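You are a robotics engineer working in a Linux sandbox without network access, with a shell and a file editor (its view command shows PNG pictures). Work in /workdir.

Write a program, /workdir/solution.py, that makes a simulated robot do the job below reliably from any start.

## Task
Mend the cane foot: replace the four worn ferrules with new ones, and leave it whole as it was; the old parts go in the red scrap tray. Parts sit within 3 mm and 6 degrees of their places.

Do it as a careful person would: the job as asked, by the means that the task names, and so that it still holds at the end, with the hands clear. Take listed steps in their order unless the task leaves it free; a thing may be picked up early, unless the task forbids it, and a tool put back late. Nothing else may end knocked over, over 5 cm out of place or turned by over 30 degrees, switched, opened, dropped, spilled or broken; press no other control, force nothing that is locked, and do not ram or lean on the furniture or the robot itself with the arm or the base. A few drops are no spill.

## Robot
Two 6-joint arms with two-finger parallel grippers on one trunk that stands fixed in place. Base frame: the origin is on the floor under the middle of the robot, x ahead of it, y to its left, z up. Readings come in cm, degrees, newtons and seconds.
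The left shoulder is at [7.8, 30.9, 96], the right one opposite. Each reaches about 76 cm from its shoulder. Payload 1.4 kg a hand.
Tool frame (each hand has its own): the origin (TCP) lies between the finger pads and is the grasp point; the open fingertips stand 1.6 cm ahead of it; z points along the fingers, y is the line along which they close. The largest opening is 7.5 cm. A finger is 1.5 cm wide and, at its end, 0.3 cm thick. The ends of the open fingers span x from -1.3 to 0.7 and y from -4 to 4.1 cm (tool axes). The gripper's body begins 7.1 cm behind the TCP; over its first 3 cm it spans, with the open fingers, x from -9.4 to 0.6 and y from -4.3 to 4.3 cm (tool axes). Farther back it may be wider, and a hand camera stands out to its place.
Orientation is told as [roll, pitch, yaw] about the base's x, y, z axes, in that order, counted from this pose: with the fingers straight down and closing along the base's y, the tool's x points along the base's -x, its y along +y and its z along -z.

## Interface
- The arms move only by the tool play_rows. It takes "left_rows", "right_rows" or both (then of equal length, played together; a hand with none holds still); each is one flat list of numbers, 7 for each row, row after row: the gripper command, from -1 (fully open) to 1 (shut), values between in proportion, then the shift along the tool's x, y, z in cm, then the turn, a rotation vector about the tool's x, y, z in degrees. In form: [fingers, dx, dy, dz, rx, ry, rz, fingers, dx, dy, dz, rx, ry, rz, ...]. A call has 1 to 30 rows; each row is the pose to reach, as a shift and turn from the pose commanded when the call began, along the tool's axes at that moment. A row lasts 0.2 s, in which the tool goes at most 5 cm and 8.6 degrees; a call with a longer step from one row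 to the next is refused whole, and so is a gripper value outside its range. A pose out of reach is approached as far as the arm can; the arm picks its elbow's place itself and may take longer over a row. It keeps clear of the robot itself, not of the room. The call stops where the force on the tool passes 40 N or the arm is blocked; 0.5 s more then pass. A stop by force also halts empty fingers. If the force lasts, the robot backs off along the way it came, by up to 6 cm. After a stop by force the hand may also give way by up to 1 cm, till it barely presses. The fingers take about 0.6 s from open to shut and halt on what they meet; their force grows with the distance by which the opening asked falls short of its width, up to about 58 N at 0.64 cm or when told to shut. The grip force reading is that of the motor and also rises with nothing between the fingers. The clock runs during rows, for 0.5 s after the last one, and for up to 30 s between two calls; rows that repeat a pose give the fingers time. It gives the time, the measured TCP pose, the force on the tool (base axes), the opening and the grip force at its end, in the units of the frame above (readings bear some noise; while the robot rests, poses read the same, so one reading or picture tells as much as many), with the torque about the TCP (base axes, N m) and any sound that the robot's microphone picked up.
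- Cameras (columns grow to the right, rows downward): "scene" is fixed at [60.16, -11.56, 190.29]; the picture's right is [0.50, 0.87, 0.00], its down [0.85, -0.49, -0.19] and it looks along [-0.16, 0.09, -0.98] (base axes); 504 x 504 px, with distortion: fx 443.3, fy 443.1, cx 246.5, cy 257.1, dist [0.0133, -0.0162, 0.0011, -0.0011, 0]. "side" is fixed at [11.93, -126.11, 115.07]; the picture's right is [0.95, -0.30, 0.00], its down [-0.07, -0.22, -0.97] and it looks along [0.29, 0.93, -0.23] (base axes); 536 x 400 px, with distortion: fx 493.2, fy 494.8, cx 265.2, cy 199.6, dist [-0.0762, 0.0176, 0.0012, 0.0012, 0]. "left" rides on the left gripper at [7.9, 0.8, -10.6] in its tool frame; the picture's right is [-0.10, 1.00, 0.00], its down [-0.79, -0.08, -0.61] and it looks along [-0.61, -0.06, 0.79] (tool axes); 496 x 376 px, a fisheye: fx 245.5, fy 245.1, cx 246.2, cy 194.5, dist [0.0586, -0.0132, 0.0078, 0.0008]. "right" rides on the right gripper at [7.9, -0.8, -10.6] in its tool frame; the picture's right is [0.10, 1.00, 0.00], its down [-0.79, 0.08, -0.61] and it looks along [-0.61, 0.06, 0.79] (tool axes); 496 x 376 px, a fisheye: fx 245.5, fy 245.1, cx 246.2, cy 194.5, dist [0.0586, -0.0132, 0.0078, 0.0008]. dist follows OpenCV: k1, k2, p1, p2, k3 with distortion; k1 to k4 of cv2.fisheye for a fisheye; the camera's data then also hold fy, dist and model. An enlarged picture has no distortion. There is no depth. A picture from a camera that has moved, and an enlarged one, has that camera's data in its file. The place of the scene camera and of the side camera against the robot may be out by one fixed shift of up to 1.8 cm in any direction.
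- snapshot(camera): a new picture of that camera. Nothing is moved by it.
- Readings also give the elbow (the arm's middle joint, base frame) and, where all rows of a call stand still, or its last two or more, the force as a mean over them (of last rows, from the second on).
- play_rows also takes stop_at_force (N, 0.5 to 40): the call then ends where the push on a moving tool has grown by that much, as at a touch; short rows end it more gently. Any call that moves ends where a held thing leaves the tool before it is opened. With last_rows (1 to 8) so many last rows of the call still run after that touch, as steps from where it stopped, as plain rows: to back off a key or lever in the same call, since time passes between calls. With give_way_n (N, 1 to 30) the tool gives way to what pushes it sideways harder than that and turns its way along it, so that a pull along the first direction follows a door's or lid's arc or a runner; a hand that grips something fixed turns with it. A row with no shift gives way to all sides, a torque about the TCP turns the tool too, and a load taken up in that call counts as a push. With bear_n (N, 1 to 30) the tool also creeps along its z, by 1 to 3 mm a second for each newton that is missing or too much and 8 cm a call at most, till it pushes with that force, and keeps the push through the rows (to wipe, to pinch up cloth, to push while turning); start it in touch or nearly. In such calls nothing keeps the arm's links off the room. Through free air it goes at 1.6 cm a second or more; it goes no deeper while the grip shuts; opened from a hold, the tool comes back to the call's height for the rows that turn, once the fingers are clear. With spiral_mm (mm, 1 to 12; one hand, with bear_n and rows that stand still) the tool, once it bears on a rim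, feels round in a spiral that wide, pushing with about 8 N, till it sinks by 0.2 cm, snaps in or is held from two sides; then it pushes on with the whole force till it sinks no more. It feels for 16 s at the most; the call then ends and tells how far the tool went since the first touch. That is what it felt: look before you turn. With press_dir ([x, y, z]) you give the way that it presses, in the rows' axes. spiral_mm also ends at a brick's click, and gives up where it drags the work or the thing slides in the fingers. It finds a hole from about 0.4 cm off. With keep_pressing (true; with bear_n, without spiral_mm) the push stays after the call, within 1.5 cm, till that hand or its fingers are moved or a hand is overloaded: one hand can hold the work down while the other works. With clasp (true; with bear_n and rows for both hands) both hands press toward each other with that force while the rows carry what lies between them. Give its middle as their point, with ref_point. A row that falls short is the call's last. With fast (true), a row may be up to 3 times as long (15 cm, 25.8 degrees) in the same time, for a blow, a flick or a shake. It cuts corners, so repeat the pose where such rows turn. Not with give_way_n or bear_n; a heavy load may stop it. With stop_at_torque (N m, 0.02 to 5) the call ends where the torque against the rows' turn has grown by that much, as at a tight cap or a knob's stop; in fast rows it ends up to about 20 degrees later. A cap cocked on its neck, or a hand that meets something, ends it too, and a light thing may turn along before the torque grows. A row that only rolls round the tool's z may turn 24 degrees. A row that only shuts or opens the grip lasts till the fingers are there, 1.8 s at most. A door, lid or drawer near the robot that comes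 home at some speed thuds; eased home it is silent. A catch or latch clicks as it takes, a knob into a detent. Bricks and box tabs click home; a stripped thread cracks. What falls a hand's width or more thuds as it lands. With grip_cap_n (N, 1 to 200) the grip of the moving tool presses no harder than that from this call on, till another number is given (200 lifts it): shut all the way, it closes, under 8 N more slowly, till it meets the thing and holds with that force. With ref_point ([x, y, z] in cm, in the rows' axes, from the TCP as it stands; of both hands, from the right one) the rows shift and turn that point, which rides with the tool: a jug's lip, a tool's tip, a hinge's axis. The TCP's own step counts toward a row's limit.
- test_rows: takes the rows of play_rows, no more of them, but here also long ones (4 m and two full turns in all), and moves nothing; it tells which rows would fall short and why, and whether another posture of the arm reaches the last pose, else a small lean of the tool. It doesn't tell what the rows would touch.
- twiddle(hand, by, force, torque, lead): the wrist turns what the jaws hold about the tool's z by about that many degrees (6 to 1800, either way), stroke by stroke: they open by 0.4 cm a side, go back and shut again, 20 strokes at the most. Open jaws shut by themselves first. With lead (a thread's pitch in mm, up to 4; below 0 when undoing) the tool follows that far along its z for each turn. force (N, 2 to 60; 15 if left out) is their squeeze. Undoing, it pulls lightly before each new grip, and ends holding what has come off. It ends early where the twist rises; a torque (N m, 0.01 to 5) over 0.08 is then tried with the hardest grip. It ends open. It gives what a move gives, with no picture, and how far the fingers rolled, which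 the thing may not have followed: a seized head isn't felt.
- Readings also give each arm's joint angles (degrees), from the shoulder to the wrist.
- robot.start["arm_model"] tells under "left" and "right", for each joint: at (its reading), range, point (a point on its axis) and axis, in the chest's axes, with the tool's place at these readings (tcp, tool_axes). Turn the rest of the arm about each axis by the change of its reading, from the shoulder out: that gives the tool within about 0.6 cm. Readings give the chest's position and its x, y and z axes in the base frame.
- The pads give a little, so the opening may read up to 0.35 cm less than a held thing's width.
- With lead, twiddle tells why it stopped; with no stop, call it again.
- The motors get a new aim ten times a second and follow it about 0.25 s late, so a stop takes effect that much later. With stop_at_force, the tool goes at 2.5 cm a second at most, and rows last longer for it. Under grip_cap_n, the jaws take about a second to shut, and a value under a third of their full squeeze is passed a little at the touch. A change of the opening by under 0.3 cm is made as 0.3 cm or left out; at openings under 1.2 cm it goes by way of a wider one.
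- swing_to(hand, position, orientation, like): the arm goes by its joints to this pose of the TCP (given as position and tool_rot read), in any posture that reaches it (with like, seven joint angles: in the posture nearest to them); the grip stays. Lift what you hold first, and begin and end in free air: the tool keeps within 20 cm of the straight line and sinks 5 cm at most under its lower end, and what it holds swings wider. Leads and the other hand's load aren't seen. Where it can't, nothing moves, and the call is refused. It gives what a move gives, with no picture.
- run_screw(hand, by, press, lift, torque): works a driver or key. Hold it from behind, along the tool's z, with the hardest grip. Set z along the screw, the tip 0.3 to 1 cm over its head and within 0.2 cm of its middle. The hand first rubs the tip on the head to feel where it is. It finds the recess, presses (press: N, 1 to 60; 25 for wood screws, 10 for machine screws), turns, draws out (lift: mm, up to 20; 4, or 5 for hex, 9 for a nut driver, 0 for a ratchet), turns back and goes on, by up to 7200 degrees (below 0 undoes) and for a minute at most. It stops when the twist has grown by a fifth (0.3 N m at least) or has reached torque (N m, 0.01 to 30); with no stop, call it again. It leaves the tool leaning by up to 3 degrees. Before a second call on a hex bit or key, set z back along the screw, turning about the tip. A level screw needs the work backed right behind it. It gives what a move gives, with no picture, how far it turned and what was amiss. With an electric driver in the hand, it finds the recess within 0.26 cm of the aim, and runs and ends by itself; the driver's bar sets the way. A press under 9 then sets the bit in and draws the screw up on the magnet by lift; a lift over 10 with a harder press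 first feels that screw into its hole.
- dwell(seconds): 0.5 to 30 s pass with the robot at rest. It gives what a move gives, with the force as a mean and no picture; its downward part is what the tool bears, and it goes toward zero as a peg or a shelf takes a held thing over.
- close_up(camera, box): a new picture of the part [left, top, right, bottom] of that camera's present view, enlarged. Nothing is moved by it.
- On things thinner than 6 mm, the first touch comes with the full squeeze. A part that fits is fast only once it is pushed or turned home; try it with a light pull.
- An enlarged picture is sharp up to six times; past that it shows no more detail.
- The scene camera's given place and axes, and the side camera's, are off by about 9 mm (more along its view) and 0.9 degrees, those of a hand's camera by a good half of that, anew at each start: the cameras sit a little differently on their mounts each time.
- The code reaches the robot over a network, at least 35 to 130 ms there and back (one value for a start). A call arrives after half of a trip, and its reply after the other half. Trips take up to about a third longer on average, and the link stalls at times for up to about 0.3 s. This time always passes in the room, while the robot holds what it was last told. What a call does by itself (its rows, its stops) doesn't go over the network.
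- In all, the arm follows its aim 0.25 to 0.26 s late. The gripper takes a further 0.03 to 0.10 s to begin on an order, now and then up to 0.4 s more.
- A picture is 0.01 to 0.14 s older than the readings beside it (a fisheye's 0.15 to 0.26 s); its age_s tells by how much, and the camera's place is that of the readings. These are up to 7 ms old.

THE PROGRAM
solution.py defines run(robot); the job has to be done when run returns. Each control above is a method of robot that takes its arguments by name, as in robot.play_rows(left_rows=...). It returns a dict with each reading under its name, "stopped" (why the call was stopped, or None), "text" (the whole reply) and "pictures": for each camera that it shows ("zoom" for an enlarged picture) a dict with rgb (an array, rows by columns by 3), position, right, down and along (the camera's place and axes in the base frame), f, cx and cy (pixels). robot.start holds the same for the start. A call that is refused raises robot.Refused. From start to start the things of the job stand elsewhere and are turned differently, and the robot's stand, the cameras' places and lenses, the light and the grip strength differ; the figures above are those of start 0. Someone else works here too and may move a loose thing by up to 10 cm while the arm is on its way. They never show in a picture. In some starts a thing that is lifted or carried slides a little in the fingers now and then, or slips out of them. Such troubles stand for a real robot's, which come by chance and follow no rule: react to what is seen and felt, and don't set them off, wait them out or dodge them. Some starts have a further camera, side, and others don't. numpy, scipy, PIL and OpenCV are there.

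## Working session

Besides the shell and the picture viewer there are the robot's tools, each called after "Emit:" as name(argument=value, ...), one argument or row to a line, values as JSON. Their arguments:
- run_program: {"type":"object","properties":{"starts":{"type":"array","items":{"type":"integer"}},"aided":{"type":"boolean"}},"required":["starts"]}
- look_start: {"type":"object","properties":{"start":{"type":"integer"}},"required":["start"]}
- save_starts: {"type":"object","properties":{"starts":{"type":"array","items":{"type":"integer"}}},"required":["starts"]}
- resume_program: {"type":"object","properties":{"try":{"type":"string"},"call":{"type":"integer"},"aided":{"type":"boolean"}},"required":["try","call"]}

Start 0 reads:
t: 0.0
left_position: [27.89, 44.08, 101.7]
left_tool_rot: [0.5, 0.3, 0.6]
left_force: [0.4, 0.8, -0.9]
left_wrist_torque: [0.0, 0.0, 0.0]
left_gripper_width: 7.49
left_finger_force: 0.1
left_joint angles: [-27.9, 6.3, 0.0, 89.6, 84.2, 90.6, -27.3]
left_elbow: [10.28, 32.3, 122.19]
right_position: [24.65, -48.39, 102.27]
right_tool_rot: [-0.4, 0.0, -0.5]
right_force: [0.8, 0.1, 0.3]
right_wrist_torque: [-0.02, 0.02, 0.03]
right_gripper_width: 7.49
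right_finger_force: 0.0
right_joint angles: [-38.5, 5.5, 0.0, 89.1, 85.2, 90.3, -38.0]
right_elbow: [9.51, -32.8, 122.29]
chest position: [-0.02, 0.0, 96.01]
chest axes: [[1.0, 0.0, 0.0], [0.0, 1.0, 0.0], [0.0, 0.0, 1.0]]
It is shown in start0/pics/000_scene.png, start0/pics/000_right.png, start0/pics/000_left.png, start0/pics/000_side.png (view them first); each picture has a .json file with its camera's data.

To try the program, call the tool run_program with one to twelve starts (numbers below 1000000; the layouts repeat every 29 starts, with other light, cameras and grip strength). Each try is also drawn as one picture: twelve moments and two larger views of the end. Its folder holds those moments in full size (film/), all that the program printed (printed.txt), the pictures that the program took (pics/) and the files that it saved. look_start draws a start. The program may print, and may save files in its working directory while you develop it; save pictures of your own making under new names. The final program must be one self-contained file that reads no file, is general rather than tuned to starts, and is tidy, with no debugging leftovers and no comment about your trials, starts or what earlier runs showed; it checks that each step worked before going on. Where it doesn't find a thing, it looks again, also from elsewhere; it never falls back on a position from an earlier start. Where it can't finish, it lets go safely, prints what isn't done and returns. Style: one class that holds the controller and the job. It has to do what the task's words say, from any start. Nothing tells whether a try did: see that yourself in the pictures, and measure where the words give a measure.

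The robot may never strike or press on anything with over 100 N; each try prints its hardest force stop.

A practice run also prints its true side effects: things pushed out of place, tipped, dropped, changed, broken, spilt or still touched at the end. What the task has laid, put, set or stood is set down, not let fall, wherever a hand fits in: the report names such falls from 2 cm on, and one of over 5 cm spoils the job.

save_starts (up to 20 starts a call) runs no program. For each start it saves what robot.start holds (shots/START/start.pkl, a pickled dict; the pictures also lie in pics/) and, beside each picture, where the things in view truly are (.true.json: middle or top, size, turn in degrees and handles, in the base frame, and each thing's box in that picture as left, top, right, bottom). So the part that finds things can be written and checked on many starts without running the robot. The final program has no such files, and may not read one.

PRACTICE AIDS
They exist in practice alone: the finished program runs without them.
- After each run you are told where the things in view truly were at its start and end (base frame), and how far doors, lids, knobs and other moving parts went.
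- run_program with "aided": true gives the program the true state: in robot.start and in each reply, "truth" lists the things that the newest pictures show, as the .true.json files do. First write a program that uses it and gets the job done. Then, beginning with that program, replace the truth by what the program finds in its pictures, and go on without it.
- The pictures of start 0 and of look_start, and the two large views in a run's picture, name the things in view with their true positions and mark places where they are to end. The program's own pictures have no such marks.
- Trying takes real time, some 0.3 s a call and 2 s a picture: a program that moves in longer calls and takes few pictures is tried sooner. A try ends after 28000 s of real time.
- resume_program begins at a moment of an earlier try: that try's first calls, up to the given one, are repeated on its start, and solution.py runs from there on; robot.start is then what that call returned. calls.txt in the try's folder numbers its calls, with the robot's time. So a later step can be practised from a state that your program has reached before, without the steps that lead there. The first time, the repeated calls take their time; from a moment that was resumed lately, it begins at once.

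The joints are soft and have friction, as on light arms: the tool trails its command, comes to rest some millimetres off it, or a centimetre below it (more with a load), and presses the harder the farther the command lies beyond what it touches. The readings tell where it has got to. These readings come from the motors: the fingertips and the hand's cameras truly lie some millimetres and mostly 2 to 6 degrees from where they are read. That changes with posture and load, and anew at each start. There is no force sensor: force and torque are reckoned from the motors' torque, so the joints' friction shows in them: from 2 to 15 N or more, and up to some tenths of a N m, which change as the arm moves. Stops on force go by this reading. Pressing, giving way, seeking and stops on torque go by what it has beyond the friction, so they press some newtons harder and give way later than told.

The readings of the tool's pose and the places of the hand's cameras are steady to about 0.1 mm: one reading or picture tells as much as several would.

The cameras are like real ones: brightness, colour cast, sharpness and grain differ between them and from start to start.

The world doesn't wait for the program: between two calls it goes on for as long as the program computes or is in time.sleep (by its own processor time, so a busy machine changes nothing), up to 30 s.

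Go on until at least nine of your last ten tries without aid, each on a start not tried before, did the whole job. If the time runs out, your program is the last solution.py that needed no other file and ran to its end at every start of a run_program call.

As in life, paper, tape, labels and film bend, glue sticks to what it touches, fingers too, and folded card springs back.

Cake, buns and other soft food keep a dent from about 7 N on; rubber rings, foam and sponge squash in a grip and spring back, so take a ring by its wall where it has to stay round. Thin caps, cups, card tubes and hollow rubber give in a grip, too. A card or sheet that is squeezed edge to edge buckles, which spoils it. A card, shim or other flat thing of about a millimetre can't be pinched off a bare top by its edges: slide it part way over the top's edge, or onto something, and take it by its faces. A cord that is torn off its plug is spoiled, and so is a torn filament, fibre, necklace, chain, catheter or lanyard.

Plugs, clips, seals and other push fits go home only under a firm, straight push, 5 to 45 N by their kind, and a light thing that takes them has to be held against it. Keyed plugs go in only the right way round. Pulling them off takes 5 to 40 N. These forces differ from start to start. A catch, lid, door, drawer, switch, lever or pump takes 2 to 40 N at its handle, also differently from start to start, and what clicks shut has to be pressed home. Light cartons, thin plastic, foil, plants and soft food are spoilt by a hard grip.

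```bash
cd /workdir; ls -laR . | head -50; cat start0/pics/*.json; nproc; free -g; python3 -c "import cv2, scipy, numpy; print(cv2.__version__, scipy.__version__, numpy.__version__)"
```

```text
.:
total 16
drwxr-xr-x  4 agent agent 4096 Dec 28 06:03 .
drwxr-xr-x 22 root  root  4096 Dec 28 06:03 ..
drwxr-xr-x  2 agent agent 4096 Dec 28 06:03 pics
drwxr-xr-x  3 agent agent 4096 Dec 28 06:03 start0

./pics:
total 8
drwxr-xr-x 2 agent agent 4096 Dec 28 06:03 .
drwxr-xr-x 4 agent agent 4096 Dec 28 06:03 ..

./start0:
total 12
drwxr-xr-x 3 agent agent 4096 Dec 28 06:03 .
drwxr-xr-x 4 agent agent 4096 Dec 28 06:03 ..
drwxr-xr-x 2 agent agent 4096 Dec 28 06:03 pics

./start0/pics:
total 1204
drwxr-xr-x 2 agent agent   4096 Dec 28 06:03 .
drwxr-xr-x 3 agent agent   4096 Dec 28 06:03 ..
-rw-r--r-- 1 agent agent    272 Jan  1  1970 000_left.json
-rw-r--r-- 1 agent agent 251123 Jan  1  1970 000_left.png
-rw-r--r-- 1 agent agent    273 Jan  1  1970 000_right.json
-rw-r--r-- 1 agent agent 250045 Jan  1  1970 000_right.png
-rw-r--r-- 1 agent agent    274 Jan  1  1970 000_scene.json
-rw-r--r-- 1 agent agent 420669 Jan  1  1970 000_scene.png
-rw-r--r-- 1 agent agent    275 Jan  1  1970 000_side.json
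-rw-r--r-- 1 agent agent 278472 Jan  1  1970 000_side.png
{"position": [20.0, 44.64, 112.39], "right": [0.0867, 0.9962, 0.0082], "down": [0.7908, -0.0738, 0.6075], "along": [0.6059, -0.0462, -0.7943], "f": 245.5, "cx": 246.2, "cy": 194.5, "fy": 245.1, "dist": [0.0586, -0.0132, 0.0078, 0.0008], "model": "fisheye", "age_s": 0.204}{"position": [16.65, -49.12, 112.92], "right": [-0.0897, 0.996, -0.0073], "down": [0.7877, 0.0754, 0.6114], "along": [0.6094, 0.0491, -0.7913], "f": 245.5, "cx": 246.2, "cy": 194.5, "fy": 245.1, "dist": [0.0586, -0.0132, 0.0078, 0.0008], "model": "fisheye", "age_s": 0.236}{"position": [60.16, -11.56, 190.29], "right": [0.4952, 0.8688, 0.0], "down": [0.8531, -0.4863, -0.1889], "along": [-0.1641, 0.0935, -0.982], "f": 443.3, "cx": 246.5, "cy": 257.1, "fy": 443.1, "dist": [0.0133, -0.0162, 0.0011, -0.0011, 0], "model": "radial", "age_s": 0.028}{"position": [11.93, -126.11, 115.07], "right": [0.9538, -0.3005, 0.0], "down": [-0.068, -0.2157, -0.9741], "along": [0.2927, 0.9291, -0.2262], "f": 493.2, "cx": 265.2, "cy": 199.6, "fy": 494.8, "dist": [-0.0762, 0.0176, 0.0012, 0.0012, 0], "model": "radial", "age_s": 0.028}2
               total        used        free      shared  buff/cache   available
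Mem:               3           0           3           0           0           3
Swap:              0           0           0
4.12.0 1.16.1 2.3.5
```

View /workdir/start0/pics/000_scene.png

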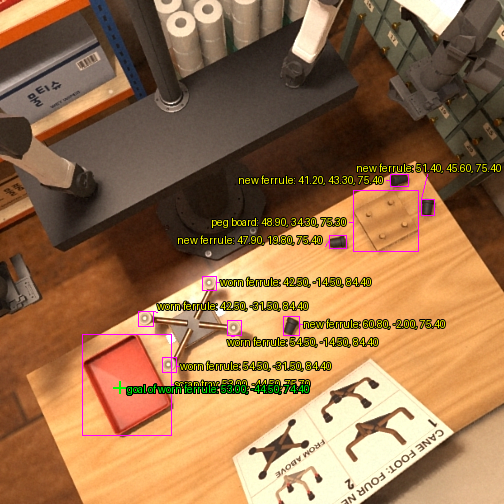

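View /workdir/start0/pics/000_right.png

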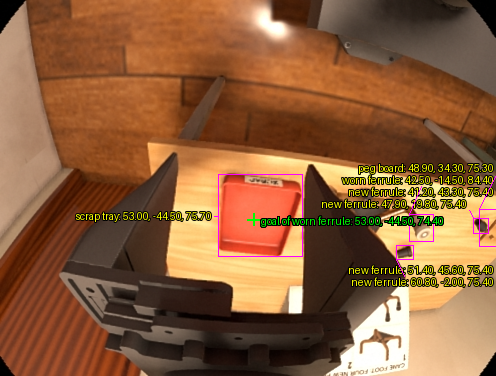

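View /workdir/start0/pics/000_left.png

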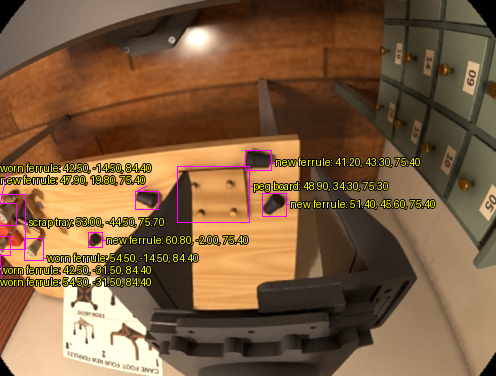

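View /workdir/start0/pics/000_side.png

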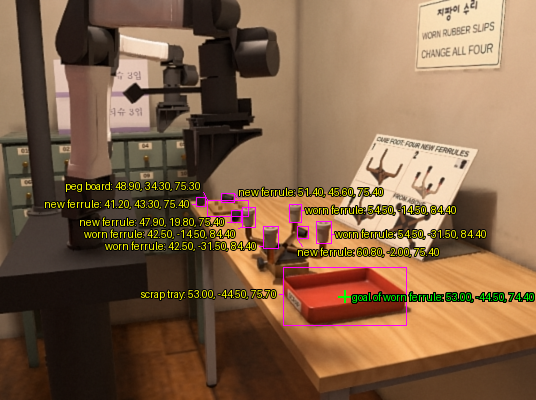

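Emit:
save_starts(
  starts=[0,1,2,3,4,5,6,7,8,9,10,11,12,13,14,15,16,17,18,19],
)

```text
shots/0: start.pkl, pics/000_scene.true.json, pics/000_right.true.json, pics/000_left.true.json, pics/000_side.true.json
shots/1: start.pkl, pics/000_scene.true.json, pics/000_right.true.json, pics/000_left.true.json, pics/000_side.true.json
shots/2: start.pkl, pics/000_scene.true.json, pics/000_right.true.json, pics/000_left.true.json, pics/000_side.true.json
shots/3: start.pkl, pics/000_scene.true.json, pics/000_right.true.json, pics/000_left.true.json, pics/000_side.true.json
shots/4: start.pkl, pics/000_scene.true.json, pics/000_right.true.json, pics/000_left.true.json, pics/000_side.true.json
shots/5: start.pkl, pics/000_scene.true.json, pics/000_right.true.json, pics/000_left.true.json, pics/000_side.true.json
shots/6: start.pkl, pics/000_scene.true.json, pics/000_right.true.json, pics/000_left.true.json, pics/000_side.true.json
shots/7: start.pkl, pics/000_scene.true.json, pics/000_right.true.json, pics/000_left.true.json, pics/000_side.true.json
shots/8: start.pkl, pics/000_scene.true.json, pics/000_right.true.json, pics/000_left.true.json, pics/000_side.true.json
shots/9: start.pkl, pics/000_scene.true.json, pics/000_right.true.json, pics/000_left.true.json, pics/000_side.true.json
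shots/10: start.pkl, pics/000_scene.true.json, pics/000_right.true.json, pics/000_left.true.json, pics/000_side.true.json
shots/11: start.pkl, pics/000_scene.true.json, pics/000_right.true.json, pics/000_left.true.json, pics/000_side.true.json
shots/12: start.pkl, pics/000_scene.true.json, pics/000_right.true.json, pics/000_left.true.json, pics/000_side.true.json
shots/13: start.pkl, pics/000_scene.true.json, pics/000_right.true.json, pics/000_left.true.json, pics/000_side.true.json
shots/14: start.pkl, pics/000_scene.true.json, pics/000_right.true.json, pics/000_left.true.json, pics/000_side.true.json
shots/15: start.pkl, pics/000_scene.true.json, pics/000_right.true.json, pics/000_left.true.json, pics/000_side.true.json
shots/16: start.pkl, pics/000_scene.true.json, pics/000_right.true.json, pics/000_left.true.json, pics/000_side.true.json
shots/17: start.pkl, pics/000_scene.true.json, pics/000_right.true.json, pics/000_left.true.json, pics/000_side.true.json
shots/18: start.pkl, pics/000_scene.true.json, pics/000_right.true.json, pics/000_left.true.json, pics/000_side.true.json
shots/19: start.pkl, pics/000_scene.true.json, pics/000_right.true.json, pics/000_left.true.json, pics/000_side.true.json
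```

```bash
cd /workdir; ls -R shots/0; cat shots/0/pics/000_scene.true.json; echo; python3 -c "
import pickle
d=pickle.load(open('shots/0/start.pkl','rb'))
for k,v in d.items():
    if k=='pictures':
        for c,p in v.items(): print(c,{a:(b if a!='rgb' else b.shape) for a,b in p.items()})
    else: print(k,repr(v))
"; pip list 2>/dev/null
```

```text
shots/0:
pics
start.pkl

shots/0/pics:
000_left.json
000_left.png
000_left.true.json
000_right.json
000_right.png
000_right.true.json
000_scene.json
000_scene.png
000_scene.true.json
000_side.json
000_side.png
000_side.true.json
{"time_s": 0.0, "things": [{"name": "new ferrule", "centre": [47.9, 19.8, 75.4], "size": [3.2, 3.2, 4.0], "yaw": 174.0, "tilt": 82, "foot_top_z": [73.0, 77.8], "box": [329, 235, 346, 248]}, {"name": "new ferrule", "centre": [51.4, 45.6, 75.4], "size": [3.2, 3.2, 4.0], "yaw": 38.0, "tilt": 82, "foot_top_z": [73.0, 77.8], "box": [421, 199, 434, 215]}, {"name": "new ferrule", "centre": [41.2, 43.3, 75.4], "size": [3.2, 3.2, 4.0], "yaw": 124.0, "tilt": 82, "foot_top_z": [73.3, 77.5], "box": [390, 174, 408, 186]}, {"name": "new ferrule", "centre": [60.8, -2.0, 75.4], "size": [3.2, 3.2, 4.0], "yaw": -102.0, "tilt": 82, "foot_top_z": [73.3, 77.5], "box": [283, 316, 299, 335]}, {"name": "worn ferrule", "centre": [42.5, -14.5, 84.4], "size": [3.2, 3.2, 4.0], "yaw": -90.0, "tilt": 0, "foot_top_z": [82.4, 86.4], "box": [202, 276, 216, 290]}, {"name": "worn ferrule", "centre": [54.5, -14.5, 84.4], "size": [3.2, 3.2, 4.0], "yaw": -90.0, "tilt": 0, "foot_top_z": [82.4, 86.4], "box": [227, 320, 241, 335]}, {"name": "worn ferrule", "centre": [42.5, -31.5, 84.4], "size": [3.2, 3.2, 4.0], "yaw": -90.0, "tilt": 0, "foot_top_z": [82.4, 86.4], "box": [138, 311, 153, 326]}, {"name": "worn ferrule", "centre": [54.5,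 -31.5, 84.4], "size": [3.2, 3.2, 4.0], "yaw": -90.0, "tilt": 0, "foot_top_z": [82.4, 86.4], "box": [162, 357, 176, 372]}, {"name": "red scrap tray", "top": [53.0, -44.5, 74.4], "size": [14.0, 19.0], "yaw": -90.0}, {"name": "peg board", "centre": [48.9, 34.3, 75.3], "size": [12.5, 12.5, 2.6], "yaw": -91.0, "tilt": 0, "foot_top_z": [74.0, 76.6], "box": [353, 190, 418, 251]}, {"name": "scrap tray", "centre": [53.0, -44.5, 75.7], "size": [15.0, 20.0, 3.5], "yaw": -90.0, "tilt": 0, "foot_top_z": [74.0, 77.5], "box": [82, 334, 171, 435]}]}
stopped None
text 't: 0.0\nleft_position: [27.89, 44.08, 101.7]\nleft_tool_rot: [0.5, 0.3, 0.6]\nleft_force: [0.4, 0.8, -0.9]\nleft_wrist_torque: [0.0, 0.0, 0.0]\nleft_gripper_width: 7.49\nleft_finger_force: 0.1\nleft_joint angles: [-27.9, 6.3, 0.0, 89.6, 84.2, 90.6, -27.3]\nleft_elbow: [10.28, 32.3, 122.19]\nright_position: [24.65, -48.39, 102.27]\nright_tool_rot: [-0.4, 0.0, -0.5]\nright_force: [0.8, 0.1, 0.3]\nright_wrist_torque: [-0.02, 0.02, 0.03]\nright_gripper_width: 7.49\nright_finger_force: 0.0\nright_joint angles: [-38.5, 5.5, 0.0, 89.1, 85.2, 90.3, -38.0]\nright_elbow: [9.51, -32.8, 122.29]\nchest position: [-0.02, 0.0, 96.01]\nchest axes: [[1.0, 0.0, 0.0], [0.0, 1.0, 0.0], [0.0, 0.0, 1.0]]'
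t 0.0
left_position [27.89, 44.08, 101.7]
left_tool_rot [0.5, 0.3, 0.6]
left_force [0.4, 0.8, -0.9]
left_wrist_torque [0.0, 0.0, 0.0]
left_gripper_width 7.49
left_finger_force 0.1
left_joint angles [-27.9, 6.3, 0.0, 89.6, 84.2, 90.6, -27.3]
left_elbow [10.28, 32.3, 122.19]
right_position [24.65, -48.39, 102.27]
right_tool_rot [-0.4, 0.0, -0.5]
right_force [0.8, 0.1, 0.3]
right_wrist_torque [-0.02, 0.02, 0.03]
right_gripper_width 7.49
right_finger_force 0.0
right_joint angles [-38.5, 5.5, 0.0, 89.1, 85.2, 90.3, -38.0]
right_elbow [9.51, -32.8, 122.29]
chest position [-0.02, 0.0, 96.01]
chest axes [[1.0, 0.0, 0.0], [0.0, 1.0, 0.0], [0.0, 0.0, 1.0]]
scene {'position': array([ 60.16, -11.56, 190.29]), 'right': array([0.4952, 0.8688, 0.    ]), 'down': array([ 0.8531, -0.4863, -0.1889]), 'along': array([-0.1641,  0.0935, -0.982 ]), 'f': 443.3, 'cx': 246.5, 'cy': 257.1, 'fy': 443.1, 'dist': array([ 0.0133, -0.0162,  0.0011, -0.0011,  0.    ]), 'model': 'radial', 'age_s': 0.028, 'rgb': (504, 504, 3)}
right {'position': array([ 16.65, -49.12, 112.92]), 'right': array([-0.0897,  0.996 , -0.0073]), 'down': array([0.7877, 0.0754, 0.6114]), 'along': array([ 0.6094,  0.0491, -0.7913]), 'f': 245.5, 'cx': 246.2, 'cy': 194.5, 'fy': 245.1, 'dist': array([ 0.0586, -0.0132,  0.0078,  0.0008]), 'model': 'fisheye', 'age_s': 0.236, 'rgb': (376, 496, 3)}
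left {'position': array([ 20.  ,  44.64, 112.39]), 'right': array([0.0867, 0.9962, 0.0082]), 'down': array([ 0.7908, -0.0738,  0.6075]), 'along': array([ 0.6059, -0.0462, -0.7943]), 'f': 245.5, 'cx': 246.2, 'cy': 194.5, 'fy': 245.1, 'dist': array([ 0.0586, -0.0132,  0.0078,  0.0008]), 'model': 'fisheye', 'age_s': 0.204, 'rgb': (376, 496, 3)}
side {'position': array([  11.93, -126.11,  115.07]), 'right': array([ 0.9538, -0.3005,  0.    ]), 'down': array([-0.068 , -0.2157, -0.9741]), 'along': array([ 0.2927,  0.9291, -0.2262]), 'f': 493.2, 'cx': 265.2, 'cy': 199.6, 'fy': 494.8, 'dist': array([-0.0762,  0.0176,  0.0012,  0.0012,  0.    ]), 'model': 'radial', 'age_s': 0.028, 'rgb': (400, 536, 3)}
arm_model {'left': {'at': [-27.93, 6.28, 0.0, 89.57, 84.19, 90.6, -27.34], 'range': [[-148.0, 173.0], [-88.0, 118.0], [0.0, 0.0], [2.0, 175.0], [-88.0, 88.0], [2.0, 178.0], [-118.0, 118.0]], 'point': [[6.0, 30.0, -4.09], [7.77, 30.93, 0.0], [7.77, 30.93, 0.0], [10.32, 32.29, 26.24], [32.39, 43.99, 29.71], [35.88, 45.84, 22.31], [32.37, 44.02, 18.78]], 'axis': [[0.0, 0.0, -1.0], [-0.4684, 0.8835, 0.0], [0.0, 0.0, 0.0], [-0.4684, 0.8835, 0.0], [-0.4684, 0.8835, 0.0], [0.8835, 0.4684, -0.0007], [0.0055, -0.0089, 0.9999]], 'slides': [False, False, False, False, False, False, False], 'tcp': [27.89, 44.09, 5.71], 'tool_axes': [[-0.9999, -0.0104, 0.0054], [-0.0103, 0.9999, 0.0089], [-0.0055, 0.0089, -0.9999]]}, 'right': {'at': [-38.48, 5.5, 0.0, 89.1, 85.19, 90.35, -38.0], 'range': [[-148.0, 173.0], [-88.0, 118.0], [0.0, 0.0], [2.0, 175.0], [-88.0, 88.0], [2.0, 178.0], [-118.0, 118.0]], 'point': [[6.0, -30.0, -4.09], [7.57, -31.24, 0.0], [7.57, -31.24, 0.0], [9.55, -32.82, 26.28], [29.04, -48.31, 30.3], [32.15, -50.79, 22.91], [29.06, -48.36, 19.37]], 'axis': [[0.0, 0.0, 1.0], [0.6223, 0.7828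, 0.0], [0.0, 0.0, 0.0], [0.6223, 0.7828, 0.0], [0.6223, 0.7828, 0.0], [-0.7828, 0.6223, -0.0038], [-0.0008, -0.0071, -1.0]], 'slides': [False, False, False, False, False, False, False], 'tcp': [24.65, -48.41, 6.27], 'tool_axes': [[-1.0, 0.0083, 0.0007], [0.0083, 0.9999, -0.0071], [-0.0008, -0.0071, -1.0]]}}
```

Emit:
save_starts(
  starts=[20,21,22,23,24,25,26,27,28,29,30,31,32,33,34,35,36,37,38,39],
)

```text
shots/20: start.pkl, pics/000_scene.true.json, pics/000_right.true.json, pics/000_left.true.json, pics/000_side.true.json
shots/21: start.pkl, pics/000_scene.true.json, pics/000_right.true.json, pics/000_left.true.json, pics/000_side.true.json
shots/22: start.pkl, pics/000_scene.true.json, pics/000_right.true.json, pics/000_left.true.json, pics/000_side.true.json
shots/23: start.pkl, pics/000_scene.true.json, pics/000_right.true.json, pics/000_left.true.json, pics/000_side.true.json
shots/24: start.pkl, pics/000_scene.true.json, pics/000_right.true.json, pics/000_left.true.json, pics/000_side.true.json
shots/25: start.pkl, pics/000_scene.true.json, pics/000_right.true.json, pics/000_left.true.json, pics/000_side.true.json
shots/26: start.pkl, pics/000_scene.true.json, pics/000_right.true.json, pics/000_left.true.json, pics/000_side.true.json
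shots/27: start.pkl, pics/000_scene.true.json, pics/000_right.true.json, pics/000_left.true.json, pics/000_side.true.json
shots/28: start.pkl, pics/000_scene.true.json, pics/000_right.true.json, pics/000_left.true.json, pics/000_side.true.json
shots/29: start.pkl, pics/000_scene.true.json, pics/000_right.true.json, pics/000_left.true.json, pics/000_side.true.json
shots/30: start.pkl, pics/000_scene.true.json, pics/000_right.true.json, pics/000_left.true.json, pics/000_side.true.json
shots/31: start.pkl, pics/000_scene.true.json, pics/000_right.true.json, pics/000_left.true.json, pics/000_side.true.json
shots/32: start.pkl, pics/000_scene.true.json, pics/000_right.true.json, pics/000_left.true.json, pics/000_side.true.json
shots/33: start.pkl, pics/000_scene.true.json, pics/000_right.true.json, pics/000_left.true.json, pics/000_side.true.json
shots/34: start.pkl, pics/000_scene.true.json, pics/000_right.true.json, pics/000_left.true.json, pics/000_side.true.json
shots/35: start.pkl, pics/000_scene.true.json, pics/000_right.true.json, pics/000_left.true.json, pics/000_side.true.json
shots/36: start.pkl, pics/000_scene.true.json, pics/000_right.true.json, pics/000_left.true.json, pics/000_side.true.json
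shots/37: start.pkl, pics/000_scene.true.json, pics/000_right.true.json, pics/000_left.true.json, pics/000_side.true.json
shots/38: start.pkl, pics/000_scene.true.json, pics/000_right.true.json, pics/000_left.true.json, pics/000_side.true.json
shots/39: start.pkl, pics/000_scene.true.json, pics/000_right.true.json, pics/000_left.true.json, pics/000_side.true.json
```

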